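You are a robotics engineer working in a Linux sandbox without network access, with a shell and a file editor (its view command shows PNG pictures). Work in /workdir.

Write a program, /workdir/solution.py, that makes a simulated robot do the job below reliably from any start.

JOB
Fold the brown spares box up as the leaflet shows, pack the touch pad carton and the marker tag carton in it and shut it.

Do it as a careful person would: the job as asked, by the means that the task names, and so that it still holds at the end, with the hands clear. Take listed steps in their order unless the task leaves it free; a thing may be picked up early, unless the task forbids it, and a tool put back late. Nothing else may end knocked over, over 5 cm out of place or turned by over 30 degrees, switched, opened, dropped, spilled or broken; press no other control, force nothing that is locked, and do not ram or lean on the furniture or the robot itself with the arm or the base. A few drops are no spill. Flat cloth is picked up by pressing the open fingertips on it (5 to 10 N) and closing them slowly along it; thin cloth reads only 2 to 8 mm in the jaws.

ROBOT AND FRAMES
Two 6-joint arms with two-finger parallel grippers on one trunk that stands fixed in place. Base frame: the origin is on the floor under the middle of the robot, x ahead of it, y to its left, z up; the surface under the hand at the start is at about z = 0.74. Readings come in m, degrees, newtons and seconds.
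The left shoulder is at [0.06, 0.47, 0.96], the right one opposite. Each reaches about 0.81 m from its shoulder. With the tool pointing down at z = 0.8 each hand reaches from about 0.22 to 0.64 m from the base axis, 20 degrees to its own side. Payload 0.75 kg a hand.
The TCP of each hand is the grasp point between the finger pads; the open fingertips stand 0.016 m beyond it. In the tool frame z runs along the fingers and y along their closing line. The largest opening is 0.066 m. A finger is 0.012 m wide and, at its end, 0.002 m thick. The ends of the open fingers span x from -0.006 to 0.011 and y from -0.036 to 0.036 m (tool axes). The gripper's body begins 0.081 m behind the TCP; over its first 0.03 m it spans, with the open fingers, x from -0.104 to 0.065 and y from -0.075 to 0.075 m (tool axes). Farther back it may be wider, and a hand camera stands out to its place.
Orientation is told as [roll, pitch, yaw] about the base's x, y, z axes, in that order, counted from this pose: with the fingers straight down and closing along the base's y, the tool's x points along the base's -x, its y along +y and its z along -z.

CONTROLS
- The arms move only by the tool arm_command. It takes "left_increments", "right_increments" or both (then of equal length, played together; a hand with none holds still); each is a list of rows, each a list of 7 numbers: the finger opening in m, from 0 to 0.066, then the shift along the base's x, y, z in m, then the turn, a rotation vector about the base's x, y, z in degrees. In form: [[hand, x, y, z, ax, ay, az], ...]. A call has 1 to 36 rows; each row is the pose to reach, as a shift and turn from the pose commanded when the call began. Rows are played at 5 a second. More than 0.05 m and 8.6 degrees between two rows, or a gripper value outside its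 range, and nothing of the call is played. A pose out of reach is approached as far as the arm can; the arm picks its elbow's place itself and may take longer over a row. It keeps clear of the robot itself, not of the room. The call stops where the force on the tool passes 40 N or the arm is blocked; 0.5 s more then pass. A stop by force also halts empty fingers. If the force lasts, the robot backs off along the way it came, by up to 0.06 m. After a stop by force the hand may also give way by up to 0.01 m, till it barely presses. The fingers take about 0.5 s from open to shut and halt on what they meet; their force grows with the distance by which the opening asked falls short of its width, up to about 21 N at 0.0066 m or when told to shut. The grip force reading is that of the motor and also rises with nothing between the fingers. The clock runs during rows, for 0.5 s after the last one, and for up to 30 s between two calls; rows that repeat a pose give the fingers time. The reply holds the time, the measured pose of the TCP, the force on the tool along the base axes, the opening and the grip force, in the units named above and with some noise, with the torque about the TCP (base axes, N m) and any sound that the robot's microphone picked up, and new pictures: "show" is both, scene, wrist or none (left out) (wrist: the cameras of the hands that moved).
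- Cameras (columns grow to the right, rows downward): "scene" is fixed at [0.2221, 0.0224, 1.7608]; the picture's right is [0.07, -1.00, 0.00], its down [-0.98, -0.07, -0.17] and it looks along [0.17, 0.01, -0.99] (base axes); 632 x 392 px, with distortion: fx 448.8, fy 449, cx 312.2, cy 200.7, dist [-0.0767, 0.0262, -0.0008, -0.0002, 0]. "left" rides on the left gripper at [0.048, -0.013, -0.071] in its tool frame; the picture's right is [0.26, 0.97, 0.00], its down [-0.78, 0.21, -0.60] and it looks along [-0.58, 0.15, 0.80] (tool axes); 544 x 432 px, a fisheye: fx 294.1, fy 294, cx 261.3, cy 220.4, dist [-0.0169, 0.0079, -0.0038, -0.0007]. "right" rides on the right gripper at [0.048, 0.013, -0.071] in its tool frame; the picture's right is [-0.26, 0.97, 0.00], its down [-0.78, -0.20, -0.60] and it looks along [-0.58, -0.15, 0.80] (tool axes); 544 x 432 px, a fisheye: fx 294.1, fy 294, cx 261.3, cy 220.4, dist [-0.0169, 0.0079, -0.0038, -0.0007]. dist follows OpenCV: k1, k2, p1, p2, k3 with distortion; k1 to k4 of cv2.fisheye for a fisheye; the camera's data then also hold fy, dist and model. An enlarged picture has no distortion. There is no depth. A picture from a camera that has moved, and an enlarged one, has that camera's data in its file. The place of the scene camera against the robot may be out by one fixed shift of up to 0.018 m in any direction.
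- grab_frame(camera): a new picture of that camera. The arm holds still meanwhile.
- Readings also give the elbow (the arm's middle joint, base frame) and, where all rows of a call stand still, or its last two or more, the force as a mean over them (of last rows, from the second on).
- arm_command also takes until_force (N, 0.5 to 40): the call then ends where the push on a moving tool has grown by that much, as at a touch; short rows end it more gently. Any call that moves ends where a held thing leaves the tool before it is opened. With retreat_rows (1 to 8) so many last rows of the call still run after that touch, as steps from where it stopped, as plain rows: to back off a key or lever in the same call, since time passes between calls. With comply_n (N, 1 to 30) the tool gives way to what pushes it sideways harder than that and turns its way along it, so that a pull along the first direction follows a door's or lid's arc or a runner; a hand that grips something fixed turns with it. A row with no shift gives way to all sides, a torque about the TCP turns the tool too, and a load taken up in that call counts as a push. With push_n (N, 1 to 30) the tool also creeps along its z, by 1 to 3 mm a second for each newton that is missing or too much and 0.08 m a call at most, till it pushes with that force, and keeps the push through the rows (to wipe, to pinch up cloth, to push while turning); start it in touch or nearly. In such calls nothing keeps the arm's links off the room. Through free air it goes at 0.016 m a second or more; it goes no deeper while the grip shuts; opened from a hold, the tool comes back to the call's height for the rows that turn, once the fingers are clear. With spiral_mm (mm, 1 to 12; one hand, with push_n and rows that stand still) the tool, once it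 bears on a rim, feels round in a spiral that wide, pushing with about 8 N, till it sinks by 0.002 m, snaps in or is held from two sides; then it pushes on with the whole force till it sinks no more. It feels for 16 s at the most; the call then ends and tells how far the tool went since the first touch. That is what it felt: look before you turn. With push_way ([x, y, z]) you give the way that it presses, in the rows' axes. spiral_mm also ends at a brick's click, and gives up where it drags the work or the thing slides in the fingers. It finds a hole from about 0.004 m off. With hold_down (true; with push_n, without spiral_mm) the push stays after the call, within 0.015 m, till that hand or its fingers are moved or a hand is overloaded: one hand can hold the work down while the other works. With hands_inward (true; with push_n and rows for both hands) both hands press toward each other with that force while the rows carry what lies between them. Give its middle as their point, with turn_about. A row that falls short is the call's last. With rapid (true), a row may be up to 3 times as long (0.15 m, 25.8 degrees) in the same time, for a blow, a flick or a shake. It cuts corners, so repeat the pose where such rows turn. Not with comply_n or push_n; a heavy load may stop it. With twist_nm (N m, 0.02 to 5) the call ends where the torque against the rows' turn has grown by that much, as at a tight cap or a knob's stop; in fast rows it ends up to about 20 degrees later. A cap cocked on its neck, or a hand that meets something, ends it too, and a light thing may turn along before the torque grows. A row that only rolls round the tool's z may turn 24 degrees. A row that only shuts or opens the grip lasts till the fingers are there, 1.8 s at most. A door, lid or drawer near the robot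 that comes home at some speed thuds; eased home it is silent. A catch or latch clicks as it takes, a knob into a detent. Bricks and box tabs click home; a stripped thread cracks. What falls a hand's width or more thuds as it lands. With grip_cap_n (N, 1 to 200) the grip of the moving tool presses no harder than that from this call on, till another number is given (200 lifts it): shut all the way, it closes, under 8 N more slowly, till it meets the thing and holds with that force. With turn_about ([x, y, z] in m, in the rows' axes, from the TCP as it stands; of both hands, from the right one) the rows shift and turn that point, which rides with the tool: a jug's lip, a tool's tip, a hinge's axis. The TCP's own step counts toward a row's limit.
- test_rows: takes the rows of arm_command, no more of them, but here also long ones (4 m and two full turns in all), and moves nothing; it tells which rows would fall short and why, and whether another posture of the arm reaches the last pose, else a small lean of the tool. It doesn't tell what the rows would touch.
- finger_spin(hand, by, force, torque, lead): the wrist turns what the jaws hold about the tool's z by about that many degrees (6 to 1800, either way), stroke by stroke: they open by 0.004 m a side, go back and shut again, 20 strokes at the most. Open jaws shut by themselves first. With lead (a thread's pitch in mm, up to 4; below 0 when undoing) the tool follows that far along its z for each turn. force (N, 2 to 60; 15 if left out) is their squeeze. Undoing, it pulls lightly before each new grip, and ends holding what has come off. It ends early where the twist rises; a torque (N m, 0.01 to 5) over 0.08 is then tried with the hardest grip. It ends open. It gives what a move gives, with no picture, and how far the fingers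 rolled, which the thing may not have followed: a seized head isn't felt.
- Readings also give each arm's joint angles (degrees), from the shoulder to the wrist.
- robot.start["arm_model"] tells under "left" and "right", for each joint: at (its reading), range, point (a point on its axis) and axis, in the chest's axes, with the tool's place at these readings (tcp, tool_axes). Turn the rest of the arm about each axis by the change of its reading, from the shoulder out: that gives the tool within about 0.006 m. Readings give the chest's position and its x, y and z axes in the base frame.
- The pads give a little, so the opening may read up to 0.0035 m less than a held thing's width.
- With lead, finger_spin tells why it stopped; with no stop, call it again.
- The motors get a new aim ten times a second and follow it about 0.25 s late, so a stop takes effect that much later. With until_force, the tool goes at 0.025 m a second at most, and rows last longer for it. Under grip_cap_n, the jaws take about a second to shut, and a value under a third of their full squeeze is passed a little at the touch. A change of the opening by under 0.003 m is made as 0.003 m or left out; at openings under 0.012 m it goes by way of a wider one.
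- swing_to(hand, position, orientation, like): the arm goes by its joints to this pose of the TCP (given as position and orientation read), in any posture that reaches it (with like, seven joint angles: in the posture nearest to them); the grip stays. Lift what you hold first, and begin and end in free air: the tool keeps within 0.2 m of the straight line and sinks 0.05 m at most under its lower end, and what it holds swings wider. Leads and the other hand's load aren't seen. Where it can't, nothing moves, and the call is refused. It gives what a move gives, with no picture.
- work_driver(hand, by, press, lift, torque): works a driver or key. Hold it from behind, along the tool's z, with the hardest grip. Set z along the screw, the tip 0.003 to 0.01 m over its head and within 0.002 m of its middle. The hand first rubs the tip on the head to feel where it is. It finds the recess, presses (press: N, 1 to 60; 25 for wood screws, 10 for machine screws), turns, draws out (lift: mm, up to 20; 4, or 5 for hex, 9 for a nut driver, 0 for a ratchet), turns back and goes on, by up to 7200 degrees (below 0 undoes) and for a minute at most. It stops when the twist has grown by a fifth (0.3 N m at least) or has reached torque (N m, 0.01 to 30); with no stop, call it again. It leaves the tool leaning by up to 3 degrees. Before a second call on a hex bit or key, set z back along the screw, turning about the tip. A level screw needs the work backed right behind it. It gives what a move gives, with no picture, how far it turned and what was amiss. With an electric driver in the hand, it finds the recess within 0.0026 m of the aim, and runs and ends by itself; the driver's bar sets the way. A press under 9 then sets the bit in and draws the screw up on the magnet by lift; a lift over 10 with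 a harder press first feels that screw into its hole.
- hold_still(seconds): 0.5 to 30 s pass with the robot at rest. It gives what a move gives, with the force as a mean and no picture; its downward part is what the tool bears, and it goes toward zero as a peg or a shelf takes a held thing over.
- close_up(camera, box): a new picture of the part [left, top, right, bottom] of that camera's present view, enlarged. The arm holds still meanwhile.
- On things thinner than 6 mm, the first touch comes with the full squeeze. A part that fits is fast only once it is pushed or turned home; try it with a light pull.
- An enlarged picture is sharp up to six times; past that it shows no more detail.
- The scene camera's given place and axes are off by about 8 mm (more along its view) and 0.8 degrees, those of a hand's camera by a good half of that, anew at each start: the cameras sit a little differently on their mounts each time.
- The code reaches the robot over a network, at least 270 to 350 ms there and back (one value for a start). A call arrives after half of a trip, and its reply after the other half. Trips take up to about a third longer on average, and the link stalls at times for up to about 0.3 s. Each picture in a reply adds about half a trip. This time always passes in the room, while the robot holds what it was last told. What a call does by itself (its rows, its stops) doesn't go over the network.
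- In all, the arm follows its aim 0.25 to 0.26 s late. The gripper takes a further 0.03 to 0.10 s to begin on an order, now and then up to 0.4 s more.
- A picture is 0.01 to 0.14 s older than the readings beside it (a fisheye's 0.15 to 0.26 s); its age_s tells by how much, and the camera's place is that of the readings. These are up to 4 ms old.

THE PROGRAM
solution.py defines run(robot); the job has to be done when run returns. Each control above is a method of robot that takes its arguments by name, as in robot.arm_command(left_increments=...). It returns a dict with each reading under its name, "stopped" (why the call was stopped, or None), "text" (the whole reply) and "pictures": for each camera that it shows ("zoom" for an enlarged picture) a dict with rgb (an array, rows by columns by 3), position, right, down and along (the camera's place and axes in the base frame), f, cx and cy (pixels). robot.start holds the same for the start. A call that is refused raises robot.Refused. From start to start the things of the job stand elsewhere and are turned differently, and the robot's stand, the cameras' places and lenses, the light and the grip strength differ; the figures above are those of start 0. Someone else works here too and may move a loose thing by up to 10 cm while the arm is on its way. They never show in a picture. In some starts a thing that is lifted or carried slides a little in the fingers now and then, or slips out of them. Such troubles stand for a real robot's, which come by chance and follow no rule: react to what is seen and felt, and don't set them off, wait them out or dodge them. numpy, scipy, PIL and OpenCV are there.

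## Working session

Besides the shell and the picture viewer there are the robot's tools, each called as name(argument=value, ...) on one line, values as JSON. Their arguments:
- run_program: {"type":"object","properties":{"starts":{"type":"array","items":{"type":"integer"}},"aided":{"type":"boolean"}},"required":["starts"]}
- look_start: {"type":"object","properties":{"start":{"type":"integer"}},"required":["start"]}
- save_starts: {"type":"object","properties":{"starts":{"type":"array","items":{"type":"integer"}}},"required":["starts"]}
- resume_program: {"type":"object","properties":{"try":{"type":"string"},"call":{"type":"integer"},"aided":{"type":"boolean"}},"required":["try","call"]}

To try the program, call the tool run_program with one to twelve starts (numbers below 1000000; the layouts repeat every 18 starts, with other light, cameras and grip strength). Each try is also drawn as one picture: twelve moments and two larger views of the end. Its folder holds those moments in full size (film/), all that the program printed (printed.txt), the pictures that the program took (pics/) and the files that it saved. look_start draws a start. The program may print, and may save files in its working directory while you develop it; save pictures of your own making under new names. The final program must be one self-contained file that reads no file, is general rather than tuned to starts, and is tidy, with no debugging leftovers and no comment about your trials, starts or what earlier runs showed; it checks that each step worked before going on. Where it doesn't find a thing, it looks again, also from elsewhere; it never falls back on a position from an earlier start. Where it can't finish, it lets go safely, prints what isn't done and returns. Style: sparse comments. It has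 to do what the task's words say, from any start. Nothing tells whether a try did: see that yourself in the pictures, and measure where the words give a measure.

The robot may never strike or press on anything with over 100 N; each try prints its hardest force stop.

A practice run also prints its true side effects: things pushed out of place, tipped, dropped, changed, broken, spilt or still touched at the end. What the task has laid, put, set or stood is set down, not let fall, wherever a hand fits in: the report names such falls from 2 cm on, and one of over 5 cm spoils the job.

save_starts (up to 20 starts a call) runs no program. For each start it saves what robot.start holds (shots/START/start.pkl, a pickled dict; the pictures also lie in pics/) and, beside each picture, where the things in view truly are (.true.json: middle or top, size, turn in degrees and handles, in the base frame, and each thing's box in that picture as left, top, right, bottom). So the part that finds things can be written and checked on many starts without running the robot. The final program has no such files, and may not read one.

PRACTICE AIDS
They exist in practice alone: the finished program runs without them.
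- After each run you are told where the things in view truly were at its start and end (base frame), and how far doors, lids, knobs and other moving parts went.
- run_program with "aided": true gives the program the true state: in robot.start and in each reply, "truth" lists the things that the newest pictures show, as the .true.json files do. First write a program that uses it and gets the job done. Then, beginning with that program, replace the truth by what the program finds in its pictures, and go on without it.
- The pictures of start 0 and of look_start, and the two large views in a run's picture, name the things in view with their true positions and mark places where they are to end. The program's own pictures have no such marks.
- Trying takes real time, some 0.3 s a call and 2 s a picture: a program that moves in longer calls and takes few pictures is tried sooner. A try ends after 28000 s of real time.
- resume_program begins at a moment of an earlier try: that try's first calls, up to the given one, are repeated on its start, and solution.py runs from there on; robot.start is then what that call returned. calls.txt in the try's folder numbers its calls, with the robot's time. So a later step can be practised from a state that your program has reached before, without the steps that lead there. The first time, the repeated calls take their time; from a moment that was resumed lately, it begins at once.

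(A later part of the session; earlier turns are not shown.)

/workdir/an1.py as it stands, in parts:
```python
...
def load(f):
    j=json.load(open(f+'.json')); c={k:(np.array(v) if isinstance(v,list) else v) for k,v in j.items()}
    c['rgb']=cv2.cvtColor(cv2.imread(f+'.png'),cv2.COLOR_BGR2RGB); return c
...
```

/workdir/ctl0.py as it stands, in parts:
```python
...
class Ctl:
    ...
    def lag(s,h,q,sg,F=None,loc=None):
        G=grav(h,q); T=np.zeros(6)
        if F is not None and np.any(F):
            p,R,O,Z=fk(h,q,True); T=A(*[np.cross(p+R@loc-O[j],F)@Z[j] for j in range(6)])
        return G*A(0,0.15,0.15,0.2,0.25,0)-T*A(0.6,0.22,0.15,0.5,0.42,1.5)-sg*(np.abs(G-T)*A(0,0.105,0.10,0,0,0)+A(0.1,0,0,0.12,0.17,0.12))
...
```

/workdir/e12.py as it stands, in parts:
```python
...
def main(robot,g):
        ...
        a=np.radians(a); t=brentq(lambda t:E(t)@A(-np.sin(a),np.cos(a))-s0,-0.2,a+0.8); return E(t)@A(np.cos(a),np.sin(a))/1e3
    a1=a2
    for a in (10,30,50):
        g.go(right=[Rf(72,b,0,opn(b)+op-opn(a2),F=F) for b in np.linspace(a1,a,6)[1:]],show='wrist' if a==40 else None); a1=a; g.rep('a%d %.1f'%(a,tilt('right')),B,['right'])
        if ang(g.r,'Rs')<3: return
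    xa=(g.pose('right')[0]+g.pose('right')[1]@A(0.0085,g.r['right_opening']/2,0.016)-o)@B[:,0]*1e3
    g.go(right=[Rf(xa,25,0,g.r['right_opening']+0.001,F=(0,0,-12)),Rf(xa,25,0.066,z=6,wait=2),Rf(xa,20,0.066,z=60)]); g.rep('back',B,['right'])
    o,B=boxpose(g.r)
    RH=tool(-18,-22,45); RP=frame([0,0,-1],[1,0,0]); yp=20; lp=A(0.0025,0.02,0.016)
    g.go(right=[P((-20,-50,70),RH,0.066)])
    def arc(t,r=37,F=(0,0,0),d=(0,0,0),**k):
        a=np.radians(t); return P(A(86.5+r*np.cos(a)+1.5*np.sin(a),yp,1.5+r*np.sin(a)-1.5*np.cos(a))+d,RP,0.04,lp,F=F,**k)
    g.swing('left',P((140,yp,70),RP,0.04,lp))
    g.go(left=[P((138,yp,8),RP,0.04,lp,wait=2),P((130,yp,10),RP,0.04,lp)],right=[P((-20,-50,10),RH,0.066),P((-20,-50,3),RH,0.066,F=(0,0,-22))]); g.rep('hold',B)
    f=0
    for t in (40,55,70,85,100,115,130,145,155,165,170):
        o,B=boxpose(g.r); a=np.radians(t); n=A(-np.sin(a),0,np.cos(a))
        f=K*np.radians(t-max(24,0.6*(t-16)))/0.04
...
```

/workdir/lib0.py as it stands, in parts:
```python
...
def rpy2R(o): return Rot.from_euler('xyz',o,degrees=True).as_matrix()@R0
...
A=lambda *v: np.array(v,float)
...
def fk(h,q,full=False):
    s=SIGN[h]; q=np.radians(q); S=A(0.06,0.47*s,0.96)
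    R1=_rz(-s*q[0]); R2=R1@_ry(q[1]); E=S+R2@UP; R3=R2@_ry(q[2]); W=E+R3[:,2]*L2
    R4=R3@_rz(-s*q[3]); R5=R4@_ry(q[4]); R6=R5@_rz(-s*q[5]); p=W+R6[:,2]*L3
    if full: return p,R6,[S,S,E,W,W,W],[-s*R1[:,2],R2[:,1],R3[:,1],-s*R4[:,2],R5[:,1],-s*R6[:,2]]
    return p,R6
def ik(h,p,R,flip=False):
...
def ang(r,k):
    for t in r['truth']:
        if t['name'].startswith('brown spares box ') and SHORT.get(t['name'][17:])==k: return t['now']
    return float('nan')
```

```bash
cd /workdir && cat lib0.py box0.py coll.py dry.py
```

```text
import json, numpy as np
from scipy.spatial.transform import Rotation as Rot
R0=np.diag([-1.,1,-1])
def rpy2R(o): return Rot.from_euler('xyz',o,degrees=True).as_matrix()@R0
def R2rpy(R): return Rot.from_matrix(R@R0).as_euler('xyz',degrees=True)
def rv(v): return Rot.from_rotvec(np.asarray(v,float),degrees=True).as_matrix()
def logR(R): return Rot.from_matrix(R).as_rotvec(degrees=True)
A=lambda *v: np.array(v,float)
np.set_printoptions(precision=4,suppress=True,linewidth=200)
class Rig:
    def __init__(s,robot):
        s.robot=robot; s.r=robot.start
        s.cmd={h:[A(*s.r[h+'_position']),rpy2R(s.r[h+'_orientation']),s.r[h+'_opening']] for h in('left','right')}
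    def pos(s,h): return A(*s.r[h+'_position'])
    def rot(s,h): return rpy2R(s.r[h+'_orientation'])
    def swing(s,h,p,R):
        s.r=s.robot.swing_to(hand=h,position=list(map(float,p)),orientation=list(map(float,R2rpy(R))))
        s.cmd[h][:2]=[np.array(p,float),R]
    def go(s,step=0.02,astep=7,**kw):
        way={h:kw.pop(h) for h in('left','right') if h in kw}
        n=max(len(w) for w in way.values())
        cur={h:list(s.cmd[h]) for h in way}; seq={h:[] for h in way}
        for i in range(n):
            tg={}
            for h,w in way.items():
                t=w[min(i,len(w)-1)]; t=list(t)+[None]*(3-len(t))
                tg[h]=[c if v is None else v for v,c in zip(t,cur[h])]
            m=max(1,max(int(np.ceil(max(np.linalg.norm(tg[h][0]-cur[h][0])/step,np.linalg.norm(logR(tg[h][1]@cur[h][1].T))/astep))) for h in way))
            for h in way:
                for k in range(1,m+1):
                    f=k/m
                    seq[h].append([cur[h][0]+(tg[h][0]-cur[h][0])*f,rv(logR(tg[h][1]@cur[h][1].T)*f)@cur[h][1],tg[h][2]])
            cur=tg
        N=len(seq[h])
        show=kw.pop('show',None)
        for a in range(0,N,36):
            args=dict(kw)
            for h in way:
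                c=s.cmd[h]
                args[h+'_increments']=[[float(q[2]),*map(float,q[0]-c[0]),*map(float,logR(q[1]@c[1].T))] for q in seq[h][a:a+36]]
                s.cmd[h]=list(seq[h][a:a+36][-1])
            if show and a+36>=N: args['show']=show
            s.r=s.robot.arm_command(**args)
            if s.r['stopped']:
                print('STOPPED',s.r['stopped']); break
        return s.r
    def rep(s,tag=''):
        for h in('left','right'):
            print(tag,'t=%.1f'%s.r['time'],h,'p',s.pos(h),'err mm',np.round((s.pos(h)-s.cmd[h][0])*1e3,1),'deg',np.round(logR(s.rot(h)@s.cmd[h][1].T),1),'F',s.r[h+'_contact_force'],'o',s.r[h+'_opening'],s.r[h+'_grip_force'])
def frame(z,y):
    z=np.array(z,float); z/=np.linalg.norm(z); y=np.array(y,float); y-=z*(y@z); y/=np.linalg.norm(y)
    return np.column_stack([np.cross(y,z),y,z])
import warnings; warnings.filterwarnings('ignore')
SHORT={'left side':'Ls','right side':'Rs','left front ear':'LF','right front ear':'RF','left back ear':'LB','right back ear':'RB','front wall':'fw','wall top':'wt','inner wall':'iw','back wall':'bw','lid':'lid','left lid wing':'Lw','right lid wing':'Rw','lid flap':'fl'}
def truth(r):
    T={t['name']:t for t in r.get('truth') or []}
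    b=T.get('brown spares box')
    s='box %s %s t%s '%(b['centre'],b['yaw'],b['tilt']) if b else ''
    return s+' '.join('%s=%.0f'%(v,T['brown spares box '+k]['now']) for k,v in SHORT.items() if 'brown spares box '+k in T and abs(T['brown spares box '+k]['now'])>0.8)
def boxpose(r):
    b=[t for t in r['truth'] if t['name']=='brown spares box'][0]
    return A(b['centre'][0],b['centre'][1],0.74),rv([0,0,b['yaw']])
def zoom(robot,p,w=60):
    c=robot.start['pictures']['scene']; d=p-c['position']
    u=c['cx']+c['f']*(d@c['right'])/(d@c['along']); v=c['cy']+c['f']*(d@c['down'])/(d@c['along'])
    return robot.close_up(camera='scene',box=[int(u-w*1.6),int(v-w),int(u+w*1.6),int(v+w)])
def tool(tx,ty,yaw=0):
    "lean of the body toward +x by tx, toward +y by ty; closing line yawed"
    z=-A(np.tan(np.radians(tx)),np.tan(np.radians(ty)),1); z/=np.linalg.norm(z)
    ax=np.cross([0,0,-1],z); n=np.linalg.norm(ax)
    T=rv(ax/n*np.degrees(np.arcsin(n))) if n>1e-9 else np.eye(3)
    return T@rv([0,0,yaw])@R0
SIGN={'left':1,'right':-1}
def _ry(a): c,s=np.cos(a),np.sin(a); return np.array([[c,0,s],[0,1,0],[-s,0,c]])
def _rz(a): c,s=np.cos(a),np.sin(a); return np.array([[c,-s,0],[s,c,0],[0,0,1]])
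UP=A(0.05955,0,0.3); L2=0.3; L3=0.1997
def fk(h,q,full=False):
    s=SIGN[h]; q=np.radians(q); S=A(0.06,0.47*s,0.96)
    R1=_rz(-s*q[0]); R2=R1@_ry(q[1]); E=S+R2@UP; R3=R2@_ry(q[2]); W=E+R3[:,2]*L2
    R4=R3@_rz(-s*q[3]); R5=R4@_ry(q[4]); R6=R5@_rz(-s*q[5]); p=W+R6[:,2]*L3
    if full: return p,R6,[S,S,E,W,W,W],[-s*R1[:,2],R2[:,1],R3[:,1],-s*R4[:,2],R5[:,1],-s*R6[:,2]]
    return p,R6
def ik(h,p,R,flip=False):
    s=SIGN[h]; d=p-R[:,2]*L3-A(0.06,0.47*s,0.96); L1=np.linalg.norm(UP); off=np.arctan2(UP[0],UP[2])
    yaw=np.arctan2(d[1],d[0]); r=np.hypot(d[0],d[1]); D=np.linalg.norm(d)
    if D>=L1+L2: return None
    b=np.arccos((D*D-L1*L1-L2*L2)/(2*L1*L2))
    a=np.arctan2(r,d[2])-np.arctan2(L2*np.sin(b),L1+L2*np.cos(b))
    q1,q2=a-off,b+off
    M=(_rz(yaw)@_ry(q1+q2)).T@R
    sg=-1 if flip else 1
    q4=sg*np.arccos(np.clip(M[2,2],-1,1)); q3=np.arctan2(sg*M[1,2],sg*M[0,2]); q5=np.arctan2(sg*M[2,1],-sg*M[2,0])
    return np.degrees([-s*yaw,q1,q2,-s*q3,q4,-s*q5])
def joints(r,h): return A(*r[h+'_joint angles'])[[0,1,3,4,5,6]]
def ang(r,k):
    for t in r['truth']:
        if t['name'].startswith('brown spares box ') and SHORT.get(t['name'][17:])==k: return t['now']
    return float('nan')
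# name: parent, hinge point (mm), outward direction
HINGE={'Rs':('floor',(86.5,0),(1,0)),'Ls':('floor',(-86.5,0),(-1,0)),'RF':('Rs',(0,-88.2),(0,-1)),'LF':('Ls',(0,-88.2),(0,-1)),'RB':('Rs',(0,88.2),(0,1)),'LB':('Ls',(0,88.2),(0,1)),
 'fw':('floor',(0,-91.6),(0,-1)),'wt':('fw',(0,-139.6),(0,-1)),'iw':('wt',(0,-146.5),(0,-1)),'bw':('floor',(0,91.6),(0,1)),'lid':('bw',(0,139.7),(0,1)),'fl':('lid',(0,312.8),(0,1)),'Rw':('lid',(81.8,0),(1,0)),'Lw':('lid',(-81.8,0),(-1,0))}
def frames(a):
    T={'floor':(np.eye(3),np.zeros(3))}
    for k,(par,p,d) in HINGE.items():
        p=A(*p,1.5); R=rv(np.cross([*d,0],[0,0,1])*a.get(k,0)); Rp,tp=T[par]; T[k]=(Rp@R,Rp@(p-R@p)+tp)
    return T
MID={'Rs':(110.6,0),'Ls':(-110.6,0),'RF':(110.6,-118),'LF':(-110.6,-118),'RB':(110,115.6),'LB':(-110,115.6),'fw':(0,-115.6),'wt':(0,-143),'iw':(0,-170),'bw':(0,115.6),'lid':(0,226.2),'fl':(0,332.5)}
def angles(r): return {SHORT[t['name'][17:]]:t['now'] for t in r['truth'] if t['name'][17:] in SHORT}
def boxpose(r):
    T={t['name']:t for t in r['truth']}; b=T['brown spares box']; a=angles(r); F=frames(a)
    P=[A(0,0)]; Q=[A(*b['centre'][:2])]
    for n,k in SHORT.items():
        if k in a and k in MID and (HINGE[k][0] in a or HINGE[k][0]=='floor') and (k not in('iw','fl') or HINGE[HINGE[k][0]][0] in a):
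            P.append((F[k][0]@A(*MID[k],1.5)+F[k][1])[:2]/1e3); Q.append(A(*T['brown spares box '+n]['centre'][:2]))
    P=np.array(P)@[1,1j]; Q=np.array(Q)@[1,1j]
    z=((Q-Q.mean())*np.conj(P-P.mean())).sum()+0.01*np.exp(1j*np.radians(b['yaw'])); z/=abs(z); c=Q.mean()-z*P.mean()
    return A(c.real,c.imag,0.7405),rv([0,0,np.degrees(np.angle(z))])
from scipy.spatial import ConvexHull
import itertools
def _box(x,y,z): return np.array(list(itertools.product(x,y,z)),float)
class Hull:
    def __init__(s,V,step=4):
        h=ConvexHull(V); s.eq=np.unique(h.equations.round(6),axis=0); P=[V[h.vertices]]
        for t,e,nb in zip(h.simplices,h.equations,h.neighbors):
            for k in range(3):
                if np.abs(h.equations[nb[k]]-e).max()>1e-6:
                    a,b=V[t[(k+1)%3]],V[t[(k+2)%3]]; P.append(np.linspace(a,b,int(np.linalg.norm(a-b)/step)+2))
        s.P=np.unique(np.vstack(P).round(3),axis=0); s.c=V.mean(0); s.r=np.linalg.norm(V-s.c,axis=1).max()
def hdist(a,Ta,b,Tb):
    "signed distance (mm, lower bound) between placed hulls"
    d=np.linalg.norm(Ta[0]@a.c+Ta[1]-Tb[0]@b.c-Tb[1])-a.r-b.r
    if d>30: return d
    f=lambda a,Ta,b,Tb:((((a.P@Ta[0].T+Ta[1]-Tb[1])@Tb[0])@b.eq[:,:3].T+b.eq[:,3]).max(1)).min()
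    return min(f(a,Ta,b,Tb),f(b,Tb,a,Ta))
FING=Hull(np.vstack([_box((-3.5,8.5),(0,2),(16,)),_box((-22,26),(0,27),(-50,)),_box((-22,26),(0,40),(-65,-81))]),3)
BODY={'rail':Hull(_box((-32,32),(-75,75),(-81,-112)),8),'motor':Hull(_box((-32,32),(-38,38),(-112,-215)),10),'d405':Hull(_box((-104,-32),(-23,23),(-81,-135)),8)}
CAM={h:Hull(_box((32,65),(-13*s-15,-13*s+15),(-62,-100)),8) for h,s in SIGN.items()}
def gripper(h,p,R,o):
    p=p*1e3; G={k:(v,(R,p)) for k,v in BODY.items()}; G['cam']=(CAM[h],(R,p))
    for sg in (1,-1): G['f%+d'%sg]=(FING,(R@np.diag([1,sg,1]),p+R[:,1]*sg*o*500))
    q=ik(h,p/1e3,R)
    if q is not None:
        _,_,O,Z=fk(h,q,True); z=(O[3]-O[2])/0.3; G['fore']=(FORE,(frame(z,Z[2]),O[3]*1e3))
    return G
FORE=Hull(_box((-28,28),(-32,32),(25,-300)),12)
def _sym(P): return P+[(-x,y) for x,y in P[::-1]]
POLY={'floor':_sym([(86.5,-91.6),(86.5,91.6)]),'Rs':[(86.5,-88.2),(134.8,-88.2),(134.8,88.2),(86.5,88.2)],'RF':[(90,-88.2),(90,-148.5),(122.5,-148.5),(133,-130),(133,-88.2)],'RB':[(90,88.2),(133,88.2),(133,124),(122.5,143),(90,143)],
 'fw':_sym([(88,-139.6),(88,-91.6)]),'wt':_sym([(84,-146.5),(84,-139.6)]),'iw':_sym([(81,-193),(83.5,-146.5)]),'bw':_sym([(86.7,91.6),(86.7,139.7)]),'lid':_sym([(82.5,139.7),(82.5,312.8)]),'fl':_sym([(77,312.8),(66,352.3)]),
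 'Rw':[(81.8,146),(88,147.5),(95,151.5),(110,168),(122,188.5),(122,290),(81.8,305)]}
for a,b in(('Ls','Rs'),('LF','RF'),('LB','RB'),('Lw','Rw')): POLY[a]=[(-x,y) for x,y in POLY[b]]
PANEL={k:Hull(np.array([(x,y,z) for x,y in P for z in (0,3)],float)) for k,P in POLY.items()}
PLATE=Hull(_box((-100,172),(-600,600),(790,835)),20)
def clearance(G,box=None):
    "G: {hand: gripper}; box: (o,B,angles); returns {pair: mm}"
    D={}
    for h,g in G.items():
        for k,(a,T) in g.items():
            D[h[0]+':'+k,'table']=(a.P@T[0][2]+T[1][2]).min()-740
            D[h[0]+':'+k,'plate']=hdist(a,T,PLATE,(np.eye(3),np.zeros(3))) if k!='fore' else 99
            if box:
                for n,(R,t) in frames(box[2]).items(): D[h[0]+':'+k,n]=hdist(a,T,PANEL[n],(box[1]@R,box[1]@t+box[0]*1e3))
    if len(G)==2:
        for (k,(a,T)),(m,(b,U)) in itertools.product(G['left'].items(),G['right'].items()): D['l:'+k,'r:'+m]=hdist(a,T,b,U)
    return D
"dry run of solution.py against a kinematic stand-in: python dry.py start"
import sys,pickle,json,io,contextlib,traceback,os
ns={}; exec(compile(open('solution.py').read(),'solution.py','exec'),ns); globals().update({k:v for k,v in ns.items() if not k.startswith('__')})
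exec(open('coll.py').read())
st=int(sys.argv[1]) if len(sys.argv)>1 else 0
class Mock:
    class Refused(Exception): pass
    def __init__(s):
        s.start=pickle.load(open(f'shots/{st}/start.pkl','rb')); t=json.load(open(f'shots/{st}/pics/000_scene.true.json'))
        s.start['truth']=t['things'] if isinstance(t,dict) else t; s.r=dict(s.start); s.n=0; s.q={}
        s.c={h:(A(*s.r[h+'_position']),rpy2R(s.r[h+'_orientation'])) for h in SIGN}
    def put(s,h,p,R,o=None,jump=False):
        q=ik(h,p,R); assert q is not None,('reach',h,p)
        if q[1]>69.5 or q[4]<14 or abs(q[5])>172 or abs(q[3])>172 or q[4]>120 or (not jump and h in s.q and np.abs(q-s.q[h]).max()>20): print('  WARN call',s.n,h,q.round(),file=sys.stderr)
        s.q[h]=q; s.r=dict(s.r); s.r[h+'_position']=list(p); s.r[h+'_orientation']=list(R2rpy(R))
        if o is not None: s.r[h+'_opening']=o if o>0 or s.r[h+'_opening']<0.05 else 0.06
    def arm_command(s,**k):
        s.n+=1
        for h in SIGN:
            rows=k.get(h+'_increments')
            if not rows: continue
            assert len(rows)<=36; p0,R0=s.c[h]; pp,RR=p0,R0
            for r in rows:
                p,R=p0+r[1:4],rv(r[4:])@R0; assert np.linalg.norm(p-pp)<=0.05 and np.linalg.norm(logR(R@RR.T))<=8.6 and 0<=r[0]<=0.066; pp,RR=p,R
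                s.put(h,p,R,r[0])
            s.c[h]=(p,R)
        s.r['stopped']=None; return s.r
    def swing_to(s,hand,position,orientation,like=None):
        s.n+=1; s.c[hand]=(A(*position),rpy2R(orientation)); s.put(hand,*s.c[hand],jump=True); return s.r
    def hold_still(s,seconds): return s.r
W0=ns['W']; go0=ns['Ctl'].go
def go(g,show=None,cap=None,**way):
    go0(g,show=show,cap=cap,**way); bad={}
    n=max(len(w) for w in way.values())
    for i in range(n):
        cur=dict(g.des); cur.update({h:w[min(i,len(w)-1)] for h,w in way.items()})
        G={h:gripper(h,w.tcp(),w.R,max(w.o,2*abs(w.loc[1]))) for h,w in cur.items()}
        for k,d in clearance(G).items():
            if d<(-3 if k[1]=='table' and k[0][2]=='f' else 10): bad[k]=min(round(d),bad.get(k,99))
    if bad: print('  CLOSE call',m.n,bad,file=sys.stderr)
ns['Ctl'].go=go
ns['ang']=lambda r,k:45.0; ns['DRY']=True
m=Mock()
with contextlib.redirect_stdout(io.StringIO()): ns['run'](m)
print('dry ok',m.n,'calls')
if os.path.exists('log.pkl'): os.remove('log.pkl')
```

```bash
cd /workdir && ls runs runs/019_start0 runs/019_start0/pics v; cat e11.py; cat vis0.py; cat cal1.py
```

```text
runs:
002_start6
003_start6
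004_start6
005_start0
005_start9
006_start0
007_start0
008_start0
009_start0
010_start0
011_start0
012_start0
013_start0
014_start0
015_start0
016_start0
017_start0
018_start0
019_start0

runs/019_start0:
calls.txt
film
film.png
log.pkl
pics
printed.txt
solution.py

runs/019_start0/pics:
000_left.json
000_left.png
000_right.json
000_right.png
000_scene.json
000_scene.png
015_right.json
015_right.png
023_right.json
023_right.png
029_right.json
029_right.png

v:
a.png
b.png
m0.png
m1.png
m2.png
from scipy.optimize import brentq
def main(robot,g):
    drag(g,0.34,0.05,-3); o,B=boxpose(g.r)
    if 'DRY' in globals(): o=A(.34,.05,.74); B=rv([0,0,-3]); globals()['boxpose']=lambda r:(o,B)
    def P(tip,R,op,loc=(0.0025,0,0.016),F=(0,0,0),**k): return W(o+B@A(*tip)/1e3,B@R,op,loc,F=B@A(*F),**k)
    RL=lambda a: rv([0,-a,0])@frame([0,0,-1],[-1,0,0])
    RR=lambda a,c: rv([0,-a,0])@rv([c,0,0])@frame([0,0,-1],[-1,0,0])
    YR,YL=-68,68; gam=lambda a:np.interp(a,[3,22],[25,8])
    def tilt(h):
        y=(B.T@g.pose(h)[1])[:,1]; return np.degrees(np.arcsin(-y[2]))
    def Lf(x,a,op,o2=None,z=2,**k): return P((x,YL,z),RL(a),op,A(0.0025,(op if o2 is None else o2)/2,0.016),**k)
    def Rf(x,a,op,o2=None,z=2,c=None,**k): return P((x,YR,z),RR(a,gam(a) if c is None else c),op,A(0.0085,(op if o2 is None else o2)/2,0.016),**k)
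    g.swing('left',Lf(73,-3,0.066,z=60))
    g.swing('right',Rf(73,-2,0.066,z=60))
    o,B=boxpose(g.r); F=(0,0,-20); a0=-3.2; a2=-1.5
    g.go(left=[Lf(71,a0,0.066,z=15,wait=2),Lf(71,a0,0.066,z=3,step=0.004),Lf(71,a0,0.066,F=F)],
     right=[Rf(72,a2,0.066,z=15),Rf(72,a2,0.066,z=3,step=0.004),Rf(72,a2,0.066,F=F)]); g.rep('down %.1f %.1f'%(tilt('left'),tilt('right')),B)
    g.go(left=[Lf(71,a0,0,0.062,wait=5,F=F)],cap=7); g.rep('pinch %.1f'%tilt('left'),B,['left'])
    op=g.r['left_opening']
    g.go(left=[Lf(71,a,0,op,F=F) for a in (-2,-1,0,1,2,3)]); g.rep('lift %.1f'%tilt('left'),B,['left'])
    if ang(g.r,'Rs')<3: return
    g.go(right=[Rf(72,a2,0,0.061,wait=5,F=F)],cap=10,show='wrist'); g.rep('pinch2 %.1f'%tilt('right'),B)
    g.go(left=[Lf(71,3,0.066,z=3,wait=1),Lf(71,3,0.066,z=30),P((60,200,120),RL(0),0.066)]); g.rep('let go',B,['right'])
    op=g.r['right_opening']; th=np.radians(min(ang(g.r,'Rs'),8))
    E=lambda t:A(86.5+48.3*np.cos(t)-72,48.3*np.sin(t)-3)
    s0=E(th)@A(-np.sin(np.radians(a2)),np.cos(np.radians(a2)))
    def opn(a):
        a=np.radians(a); t=brentq(lambda t:E(t)@A(-np.sin(a),np.cos(a))-s0,-0.2,a+0.8); return E(t)@A(np.cos(a),np.sin(a))/1e3
    a1=a2
    for a in (4,10,20,30,40,50):
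        g.go(right=[Rf(72,b,0,opn(b)+op-opn(a2),F=F) for b in np.linspace(a1,a,4)[1:]],show='wrist' if a==40 else None); a1=a; g.rep('a%d %.1f'%(a,tilt('right')),B,['right'])
        if ang(g.r,'Rs')<3: return
    g.go(right=[Rf(72,a,0.066,F=(0,0,-8),wait=2),Rf(79,a,0.066,z=6),Rf(81,25,0.066,z=6),Rf(81,0,0.066,z=6,c=15)]); g.rep('back',B,['right'])
    o,B=boxpose(g.r)
    g.go(right=[Rf(82,0,0.066,F=(0,0,-10),c=15),Rf(82,0,0.03,F=(0,0,-10),c=15,jump=False,step=0.003)],cap=200); g.rep('close30',B,['right'])
    def cl(t,op,r=5,**k):
        a=np.radians(t); return P((86.5+r*np.cos(a),YR,1.5+r*np.sin(a)),RR(t-90,np.interp(t,[90,110],[15,5])),op,**k)
    g.go(right=[Rf(84,0,0.003,F=(0,0,-10),c=15,jump=False,step=0.003),cl(90,0,wait=2)],show='wrist'); g.rep('clamp',B,['right'])
    for top in (90,110,120,130,138):
        o,B=boxpose(g.r)
        g.go(right=[cl(90,0,wait=2),cl(min(top,110),0),cl(top,0,F=(0,0,-3))]); g.rep('over%d %.1f'%(top,tilt('right')),B,['right'])
        g.go(right=[cl(min(top,110),0),cl(90,0),cl(90,0.06,r=12,wait=2)]); g.rep('  rel',B,[])
    for k in range(2):
        g.r=robot.hold_still(seconds=25); g.rep('wait',B,[])
import cv2
from scipy.optimize import least_squares
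from scipy.ndimage import map_coordinates
HALF=np.array([(66,352.3),(77,312.8),(83,312.8),(83,305),(122,290),(122,188.5),(110,168),(101,157.5),(95,151.5),(88,147.5),(83,146),(83,139.7),(86.7,139.7),(90,143),(122.5,143),(133,124),(133,88.2),(134.8,88.2),(134.8,-88.2),(133,-88.2),(133,-130),(122.5,-148.5),(90,-148.5),(88,-140.5),(83.5,-140.5),(81,-193),(65,-193),(62,-196),(33,-196),(30,-193)])/1e3
OUT=np.vstack([HALF,HALF[::-1]*[-1,1]])
def outline(step=0.006):
    P,N=[],[]
    polys=[OUT]+[np.array([(29.5,-83),(29.5,-88),(66.5,-88),(66.5,-83)])/1e3+[d,0] for d in (0,-0.096)]
    for poly in polys:
      for a,b in zip(poly,np.roll(poly,-1,0)):
        L=np.linalg.norm(b-a)
        if L<0.009: continue
        n=max(1,int((L-0.006)/step)); t=(b-a)/L
        for f in (np.arange(n)+.5)/n: P.append(a+t*(0.003+(L-0.006)*f)); N.append([-t[1],t[0]])
    return np.c_[np.array(P),np.zeros(len(P))],np.c_[np.array(N),np.zeros(len(P))]
def camR(c): return np.column_stack([c['right'],c['down'],c['along']])
def proj(c,X):
    x,y,z=X[...,0],X[...,1],X[...,2]
    if c.get('model')=='fisheye':
        r=np.hypot(x,y)+1e-12; t=np.arctan2(r,z); k=c['dist']; s=t*(1+t*t*(k[0]+t*t*(k[1]+t*t*(k[2]+t*t*k[3]))))/r; a,b=x*s,y*s
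    else:
        z=np.maximum(z,1e-3); a,b=x/z,y/z
        if c.get('model')=='radial':
            k=c['dist']; r=np.minimum(a*a+b*b,2); s=1+r*(k[0]+r*(k[1]+r*k[4])); a,b=a*s+2*k[2]*a*b+k[3]*(r+2*a*a),b*s+k[2]*(r+2*b*b)+2*k[3]*a*b
    return np.stack([c['cx']+c['f']*a,c['cy']+c.get('fy',c['f'])*b],-1)
def fit_flat(c,Rc,pc,o,B,draw=False,ranges=(40,25,12,6,4,4)):
    im=c['rgb'].astype('f'); I=im.sum(2); S=cv2.GaussianBlur((im[...,0]-im[...,2])/(I+20),(0,0),0.8)
    dark=cv2.dilate((cv2.blur(I,(3,3))<0.42*np.percentile(I,75)).astype('u1'),np.ones((5,5)))
    P,N=outline(); P=o+P@B.T; N=N@B.T
    for w in ranges:
        X=P+np.where(((pc-P)*N).sum(1)>0,0,0.003)[:,None]*[0,0,1]
        u=proj(c,(X-pc)@Rc); T=np.cross(N,[0,0,1]); t=proj(c,(X+T*1e-3-pc)@Rc)-u; n=np.c_[-t[:,1],t[:,0]]; n/=np.linalg.norm(n,axis=1)[:,None]
        n*=np.sign(((proj(c,(X+N*1e-3-pc)@Rc)-u)*n).sum(1))[:,None]
        d=np.arange(-w-2,w+2.01,0.5); U=u[:,None]+n[:,None]*d[:,None]
        pr=map_coordinates(S,[U[...,1],U[...,0]],order=1); dk=map_coordinates(dark,[U[...,1],U[...,0]],order=0,cval=1)
        g=(pr[:,:-6]-pr[:,6:])*(dk[:,:-6]==0)*(dk[:,6:]==0)*(dk[:,3:-3]==0)
        k=np.clip(g.argmax(1),1,g.shape[1]-2); i=np.arange(len(k)); g0,g1,g2=g[i,k-1],g[i,k],g[i,k+1]
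        off=d[3:-3][k]+0.25*np.clip((g0-g2)/(g0-2*g1+g2-1e-9),-1,1); ok=(g1>0.05)&(g0>0)&(g2>0)
        if ok.sum()<15: return Rc,pc,0,9,None
        tgt=u+n*off[:,None]
        def res(x): return np.r_[((proj(c,(X[ok]-pc-x[:3]*1e-3)@(rv(x[3:])@Rc))-tgt[ok])*n[ok]).sum(1),x[:3]*0.03*w/4,x[3:]*0.1*w/4]
        s=least_squares(res,np.zeros(6),loss='cauchy',f_scale=w/6); pc=pc+s.x[:3]*1e-3; Rc=rv(s.x[3:])@Rc
    e=np.abs(s.fun[:-6]); v=None
    if draw:
        v=cv2.cvtColor(c['rgb'],cv2.COLOR_RGB2BGR)
        for a,k in zip(proj(c,(X-pc)@Rc),ok): cv2.circle(v,(int(a[0]),int(a[1])),1,(0,255,0) if k else (0,0,255),-1)
    return Rc,pc,(e<1).sum(),np.median(e),v
from lib0 import *
import pickle,sys
from scipy.optimize import least_squares
def grav(h,q):
    p,R,O,Z=fk(h,q,True); S,E,W=O[0],O[2],O[3]
    ms=[(0.8,(S+E)/2,2),(0.75,(E+W)/2,3),(0.85,W+R[:,2]*0.09-R[:,0]*0.012,6)]
    return A(*[sum(np.cross(c-O[j],[0,0,-9.81*m])@Z[j] for m,c,n in ms if j<n) for j in range(6)])
for st in (0,9):
  D=pickle.load(open(f'cal{st}.pkl','rb'))
  for h in SIGN:
    L=[d for d in D if d[0]==h and d[2]>45]
    for mode in (0,1,2):
      def res(x):
        r=[]
        for _,q,n,e,pc,Rc,pc0,Rc0,p,R,qp in L:
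            q=ik(h,p,R); g=grav(h,q)
            qt=q+x[:6]+(mode>0)*g*x[12:18]+(mode>1)*np.tanh(g/0.03)*x[18:24]
            pt,Rt=fk(h,qt); m=R.T@(pc0-p)+x[6:9]*1e-3; M=rv(x[9:12])@R.T@Rc0
            pp=pt+Rt@m; RR=Rt@M
            t=Rc0.T@(p-pc0)
            r+=[*((pp+RR@t-pc-Rc@t)*1e3),*(logR(RR@Rc.T)*3)]
        return np.r_[r,x[:6]*0.2,x[6:9]*0.1,x[9:12]*0.7,x[12:18]*0.3,x[18:]*0.5]
      s=least_squares(res,np.zeros(24),loss='soft_l1')
      r=s.fun[:6*len(L)].reshape(-1,6)
      print(st,h,len(L),'off',s.x[:6].round(2),'mount',s.x[6:12].round(1),'flex',s.x[12:18].round(2),'bl',s.x[18:].round(2),'res mm',r[:,:3].std(0).round(2),'deg',(r[:,3:].std(0)/3).round(2))
```

View /workdir/start0/pics/000_scene.png

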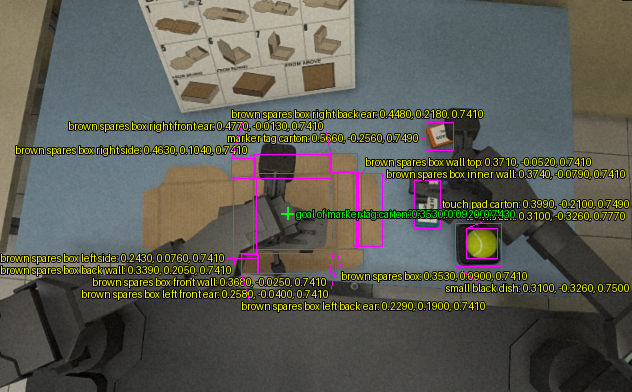

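```bash
cd /workdir && sed -i 's/RH=tool(-18,-22,45); RP=frame(\[0,0,-1\],\[1,0,0\]); yp=20; lp=A(0.0025,0.02,0.016)/RH=tool(-18,-22,45); RP=RL(0); yp=30; lp=A(0.0025,-0.02,0.016)/' e12.py && cat lib0.py box0.py ctl0.py e12.py > solution.py && python dry.py 0
```

```text
dry ok 31 calls  CLOSE call 12 {('l:cam', 'r:d405'): 9}
  CLOSE call 22 {('l:rail', 'r:d405'): 6}
  CLOSE call 23 {('l:rail', 'r:d405'): 3, ('l:f+1', 'r:d405'): 9}
  CLOSE call 24 {('l:rail', 'r:d405'): 3, ('l:f+1', 'r:d405'): 7}
  CLOSE call 25 {('l:rail', 'r:d405'): 3, ('l:f+1', 'r:d405'): 8}
  CLOSE call 26 {('l:rail', 'r:d405'): 3, ('l:motor', 'r:d405'): 9, ('l:cam', 'r:d405'): 6}
  CLOSE call 27 {('l:rail', 'r:d405'): 3, ('l:motor', 'r:d405'): 6, ('l:cam', 'r:d405'): 2}
  CLOSE call 28 {('l:rail', 'r:d405'): 3, ('l:motor', 'r:d405'): 6, ('l:cam', 'r:d405'): 1}
  CLOSE call 29 {('l:rail', 'r:d405'): 3, ('l:motor', 'r:d405'): 3, ('l:cam', 'r:d405'): 6}
  CLOSE call 30 {('l:rail', 'r:d405'): 3, ('l:motor', 'r:d405'): 3, ('l:cam', 'r:d405'): 8}
  CLOSE call 31 {('l:rail', 'r:d405'): 3, ('l:motor', 'r:d405'): 6, ('l:cam', 'r:d405'): 0, ('l:f+1', 'r:d405'): 7}
```

```bash
cd /workdir && sed -i 's/RH=tool(-18,-22,45)/RH=tool(-18,-30,20)/' e12.py && cat lib0.py box0.py ctl0.py e12.py > solution.py && python dry.py 0
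```

```text
dry ok 31 calls  CLOSE call 12 {('l:cam', 'r:d405'): 9}
  WARN call 19 right [ 62.  31. 103. -11.  13.  57.]
  WARN call 19 right [ 62.  33. 103. -13.  11.  60.]
  WARN call 19 right [ 62.  35. 102. -17.   9.  63.]
  WARN call 19 right [ 62.  37. 102. -22.   7.  69.]
  WARN call 19 right [ 62.  37. 102. -22.   7.  69.]
  WARN call 19 right [ 62.  37. 102. -22.   7.  69.]
  WARN call 19 right [ 62.  40. 103. -25.   7.  72.]
  CLOSE call 19 {('r:f-1', 'table'): -12}
  CLOSE call 20 {('r:f-1', 'table'): -12}
  CLOSE call 21 {('r:f-1', 'table'): -12}
  CLOSE call 22 {('r:f-1', 'table'): -12}
  CLOSE call 23 {('r:f-1', 'table'): -12}
  CLOSE call 24 {('r:f-1', 'table'): -12}
  CLOSE call 25 {('r:f-1', 'table'): -12}
  CLOSE call 26 {('r:f-1', 'table'): -12}
  CLOSE call 27 {('r:f-1', 'table'): -12}
  CLOSE call 28 {('r:f-1', 'table'): -12}
  CLOSE call 29 {('r:f-1', 'table'): -12}
  CLOSE call 30 {('r:f-1', 'table'): -12}
  CLOSE call 31 {('r:f-1', 'table'): -12}
```

```bash
cd /workdir && sed -i 's/RH=tool(-18,-30,20)/RH=tool(-15,-20,20)/; s/,RH,0.066/,RH,0/g; s/(-20,-50,/(-20,-60,/g' e12.py && cat lib0.py box0.py ctl0.py e12.py > solution.py && python dry.py 0
```

```text
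dry ok 31 calls  CLOSE call 12 {('l:cam', 'r:d405'): 9}
  CLOSE call 25 {('l:cam', 'r:d405'): 9}
  CLOSE call 26 {('l:cam', 'r:d405'): 8}
  CLOSE call 27 {('l:cam', 'r:d405'): 9}
  CLOSE call 28 {('l:cam', 'r:d405'): 7}
  CLOSE call 29 {('l:cam', 'r:d405'): 7}
  CLOSE call 30 {('l:cam', 'r:d405'): 9}
  CLOSE call 31 {('l:cam', 'r:d405'): 7}
```

run_program(starts=[0], aided=true)

```text
start 0: the program ran to its end; ended at 64 s after 31 calls; force stops 0; side effects: flat box is still touched; picture: runs/020_start0/film.png
truly, at the start (base frame, m): brown spares box middle [0.353, 0.09, 0.741], turned 7.0 degrees; touch pad carton middle [0.399, -0.21, 0.749], turned 90.0 degrees; brown spares box inside top [0.353, 0.092, 0.743], turned 7.0 degrees; marker tag carton middle [0.566, -0.256, 0.749], turned 21.0 degrees; tennis ball middle [0.31, -0.326, 0.777], turned -84.0 degrees; brown spares box inner wall middle [0.374, -0.079, 0.741], turned to 0.0 degrees (shut 90.0, open 0.0); brown spares box wall top middle [0.371, -0.052, 0.741], turned to -0.0 degrees (shut 90.0, open 0.0); small black dish middle [0.31, -0.326, 0.75], turned -84.0 degrees; brown spares box front wall middle [0.368, -0.025, 0.741], turned to -0.0 degrees (shut 90.0, open 0.0); brown spares box left front ear middle [0.258, -0.04, 0.741], turned to -0.0 degrees (shut 90.0, open 0.0); brown spares box right front ear middle [0.477, -0.013, 0.741], turned to -0.0 degrees (shut 90.0, open 0.0); brown spares box left side middle [0.243, 0.076, 0.741], turned to 0.0 degrees (shut 90.0, open 0.0); brown spares box left back ear middle [0.229, 0.19, 0.741], turned to 0.0 degrees (shut 90.0, open 0.0); brown spares box back wall middle [0.339, 0.205, 0.741], turned to -0.0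 degrees (shut 90.0, open 0.0); brown spares box right side middle [0.463, 0.104, 0.741], turned to 0.0 degrees (shut 90.0, open 0.0); brown spares box right back ear middle [0.448, 0.218, 0.741], turned to 0.0 degrees (shut 90.0, open 0.0)
truly, at the end (base frame, m): brown spares box middle [0.339, 0.054, 0.741], turned -1.0 degrees; touch pad carton middle [0.399, -0.21, 0.749], turned 90.0 degrees; brown spares box inside top [0.339, 0.056, 0.743], turned -1.0 degrees; marker tag carton middle [0.566, -0.256, 0.749], turned 21.0 degrees; brown spares box front wall middle [0.336, -0.061, 0.742], turned to 0.2 degrees (shut 90.0, open 0.0); brown spares box right side middle [0.426, 0.052, 0.766], turned to 87.4 degrees (shut 90.0, open 0.0); brown spares box wall top middle [0.335, -0.089, 0.742], turned to -0.0 degrees (shut 90.0, open 0.0); brown spares box right back ear middle [0.445, 0.162, 0.765], turned to -35.7 degrees (shut 90.0, open 0.0); brown spares box left front ear middle [0.225, -0.06, 0.742], turned to 0.2 degrees (shut 90.0, open 0.0); brown spares box inner wall middle [0.335, -0.116, 0.742], turned to -0.0 degrees (shut 90.0, open 0.0); brown spares box left side middle [0.228, 0.057, 0.742], turned to 0.1 degrees (shut 90.0, open 0.0); brown spares box right front ear middle [0.441, -0.06, 0.765], turned to -35.6 degrees (shut 90.0, open 0.0); brown spares box back wall middle [0.342, 0.17, 0.742], turned to 0.1 degrees (shut 90.0, open 0.0); brown spares box left back ear middle [0.231, 0.172, 0.742], turned to 0.1 degrees (shut 90.0, open 0.0); brown spares box right lid wing middle [0.445, 0.281, 0.742], turned to 0.2 degrees (shut 90.0, open 0.0); brown spares box lid middle [0.344, 0.28, 0.742], turned to -0.1 degrees (shut 90.0, open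 0.0)
truly, parts that move: brown spares box inner wall turns from 90 (shut) to 0 (open) degrees: 0 at the start, 0 to 0 on the way, -0 at the end; brown spares box wall top turns from 90 (shut) to 0 (open) degrees: -0 at the start, -0 to -0 on the way, -0 at the end; brown spares box front wall turns from 90 (shut) to 0 (open) degrees: -0 at the start, -0 to 0.2 on the way, 0.2 at the end; brown spares box left front ear turns from 90 (shut) to 0 (open) degrees: -0 at the start, -0 to 0.2 on the way, 0.2 at the end; brown spares box right front ear turns from 90 (shut) to 0 (open) degrees: -0 at the start, -73 to -0 on the way, -35.6 at the end; brown spares box left side turns from 90 (shut) to 0 (open) degrees: 0 at the start, 0 to 0.1 on the way, 0.1 at the end; brown spares box left back ear turns from 90 (shut) to 0 (open) degrees: 0 at the start, 0 to 0.1 on the way, 0.1 at the end; brown spares box back wall turns from 90 (shut) to 0 (open) degrees: -0 at the start, -0 to 0.2 on the way, 0.1 at the end
drag t9 | 346 55 0.2 
drag t13 | 344 51 -1.6 
lift 3.4 t27 L e[3.9 0.1 0.9] F[ 7 -5 17] o60.2/6 | 346 52 -2.4 Rs=8
let go t32 R e[ 1.2 -0.3 -0.1] F[ 3  1 14] o59.6/10 | 345 52 -2.2 Rs=8
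a10 9.7 t34 R e[ 2.2 -0.5  0.2] F[ 3  2 15] o58.6/8 | 345 52 -2.3 Rs=21
a30 29.9 t37 R e[ 7.7 -2.5 -1.2] F[ 7  8 10] o45.6/3 | 342 52 -2.8 Rs=34
a50 50.0 t39 R e[ 9.1 -2.7  0.3] F[ 7  8 15] o44.4/10 | 342 52 -3.0 Rs=54
back t42 R e[-1.6 -0.8 -0. ] F[ 0  1 -7] o66.0/0 | 340 52 -2.3 Rs=24
hold t50 L e[-0.1  0.3 -0.4] F[ 14 -12  -6] o41.8/0 R e[-2.1 -0.4  1.4] F[ -7 -15  31] o0.0/13 | 340 52 -2.3 Rs=20
t40 f3 t51 L e[0.9 0.6 2.5] F[ 16 -11  -6] o39.4/1 | 340 52 -2.2 Rs=34
t55 f7 t52 L e[3.4 0.5 2.6] F[ 16 -10  -7] o39.8/2 | 340 52 -2.2 Rs=47
t70 f8 t54 L e[5.  2.1 3.5] F[ 17 -10  -3] o40.2/2 | 339 53 -1.6 Rs=59
t85 f10 t55 L e[ 0.6 -1.6  3.9] F[14 -8 -1] o39.8/2 | 339 54 -1.6 Rs=84
t100 f11 t56 L e[-5.  -3.3 -0.1] F[13 -8  2] o39.8/2 | 339 54 -1.6 Rs=106
t115 f12 t57 L e[-11.2  -3.6  -5.7] F[11 -9  0] o39.6/2 | 339 54 -1.5 Rs=134
t130 f13 t58 L e[-5.1 -3.7 -2.8] F[13 -9  4] o40.2/3 | 339 54 -1.5 Rs=137 RB=-4 RF=-4
t145 f15 t59 L e[-0.1 -3.8  2.1] F[12 -8 11] o40.4/4 | 339 54 -1.5 Rs=141 RB=-13 RF=-13
t155 f16 t60 L e[ 2.1 -3.9  5.4] F[ 9 -6 18] o39.6/2 | 339 54 -1.4 Rs=145 RB=-22 RF=-22
t165 f16 t61 L e[ 3.3 -3.9  8.7] F[ 7 -4 23] o39.4/1 | 338 54 -1.4 Rs=150 RB=-36 RF=-36
t170 f17 t62 L e[ 1.3 -4.1  6.2] F[ 4 -4 21] o39.2/0 | 339 54 -1.4 Rs=160 RB=-73 RF=-73
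rel t64 L e[ 2.   0.3 -2.3] F[ 1 -1 -6] o38.8/0 | 339 54 -1.4 Rs=88 RB=-36 RF=-36
```

```bash
cd /workdir && cat an3.py && cat > an4.py <<'E'
import sys,pickle
exec(open('lib0.py').read()); exec(open('box0.py').read()); exec(open('ctl0.py').read())
L=pickle.load(open(sys.argv[1]+'/log.pkl','rb')); h=sys.argv[2]
g=Ctl.__new__(Ctl)
for cmd,sg,des,r in L[int(sys.argv[3]):]:
    qc=ik(h,*cmd[h]); q=ik(h,A(*r[h+'_position']),rpy2R(r[h+'_orientation'])); e=q-qc
    p,R,O,Z=fk(h,q,True); loc=des[h][3]
    J=np.array([np.cross(Z[j],p+R@loc-O[j]) for j in range(6)])
    T=-(e-g.lag(h,q,sg[h]))/A(0.6,0.22,0.15,0.5,0.42,1.5)
    w=A(.6,.22,.15,.5,.42,1.5)/A(.1,.4,.3,.15,.2,.15)
    F=np.linalg.lstsq(J*w[:,None],T*w,rcond=None)[0]
    print('t%.0f'%r['time'],'Rs %.0f'%ang(r,'Rs'),'e',e.round(2),'F',F.round(1),'ff',des[h][4].round(0),r[h+'_contact_force'])
E
python an4.py runs/020_start0 left -14
```

```text
from lib0 import *
exec(open('ctl0.py').read())
import pickle,sys
f,h=sys.argv[1:3]
for i,(cmd,sg,des,r) in enumerate(pickle.load(open(f'runs/{f}/log.pkl','rb'))):
    if h not in cmd or not int(sys.argv[3])<=i<=int(sys.argv[4]): continue
    q=ik(h,A(*r[h+'_position']),rpy2R(r[h+'_orientation'])); qc=ik(h,*cmd[h])
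    p,R,O,Z=fk(h,q,True); F=A(*r[h+'_contact_force']); M=A(*r[h+'_moment'])
    T=A(*[(np.cross(p-O[j],F)+M)@Z[j] for j in range(6)])
    print(i,'q-qc',(q-qc).round(2),'sg',sg[h].astype(int),'T',T.round(1),'Fff',des[h][4].round(),'F',F.round(),'o',r[h+'_opening'])
print(grav(h,q).round(2))
t46 Rs 24 e [ 0.33  1.31  0.38 -0.17 -0.32  0.64] F [-0.6  1.3  0.4] ff [0. 0. 0.] [4.5, -4.4, -2.7]
t50 Rs 20 e [-0.13  2.13  0.43 -0.06 -0.11 -0.01] F [-1.4  1.2  1.4] ff [0. 0. 0.] [13.2, -12.1, -5.8]
t51 Rs 34 e [-0.76  2.05  0.73 -0.11 -0.78  0.01] F [-4.9  2.1  3.8] ff [-2.  0.  3.] [15.1, -11.6, -5.9]
t52 Rs 47 e [-1.62  2.59 -0.32 -0.26  0.01  0.04] F [-4.9 -1.5  2.1] ff [-6.  0.  4.] [15.1, -11.0, -6.8]
t54 Rs 59 e [-2.21  2.14 -0.29 -0.82 -0.16  0.4 ] F [-6.5 -2.7 -1.4] ff [-8.  0.  3.] [17.1, -10.2, -3.1]
t55 Rs 84 e [-2.08  1.59 -0.28 -1.05 -0.12  0.18] F [-6.2 -2.6 -4.9] ff [-9.  0.  1.] [13.6, -8.5, -1.4]
t56 Rs 106 e [-1.94  1.33 -0.09 -0.72 -0.12  0.07] F [-5.7 -2.3 -5.2] ff [-11.   0.  -2.] [12.8, -8.1, 1.6]
t57 Rs 134 e [-1.46  1.14  0.09 -0.53 -0.22  0.4 ] F [-4.3 -1.9 -6.6] ff [-11.   0.  -5.] [10.5, -8.8, -0.5]
t58 Rs 137 e [-1.6   0.42 -0.45 -0.48 -0.65  0.02] F [ -8.7   1.7 -10.5] ff [-10.   0.  -9.] [12.8, -9.7, 4.1]
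t59 Rs 141 e [-1.55 -0.42 -0.98 -0.49 -0.46 -0.32] F [ -8.    1.2 -19. ] ff [ -8.   0. -12.] [11.5, -8.3, 11.1]
t60 Rs 145 e [-1.31 -0.88 -1.36 -0.39  0.05 -0.35] F [ -5.4  -0.6 -13.7] ff [ -7.   0. -14.] [8.6, -6.0, 18.1]
t61 Rs 150 e [-1.07 -1.5  -1.26 -0.27  0.24 -0.21] F [ -2.1  -2.4 -19.7] ff [ -4.   0. -16.] [6.7, -4.3, 22.6]
t62 Rs 160 e [-0.55 -1.36 -1.07 -0.25  0.17 -0.06] F [ -0.8  -1.4 -18.4] ff [ -3.   0. -17.] [3.6, -3.6, 21.3]
t64 Rs 88 e [-0.11  2.54  0.35 -0.02 -0.12 -0.04] F [-1.2  0.4  2.1] ff [0. 0. 0.] [1.2, -1.3, -5.9]
```

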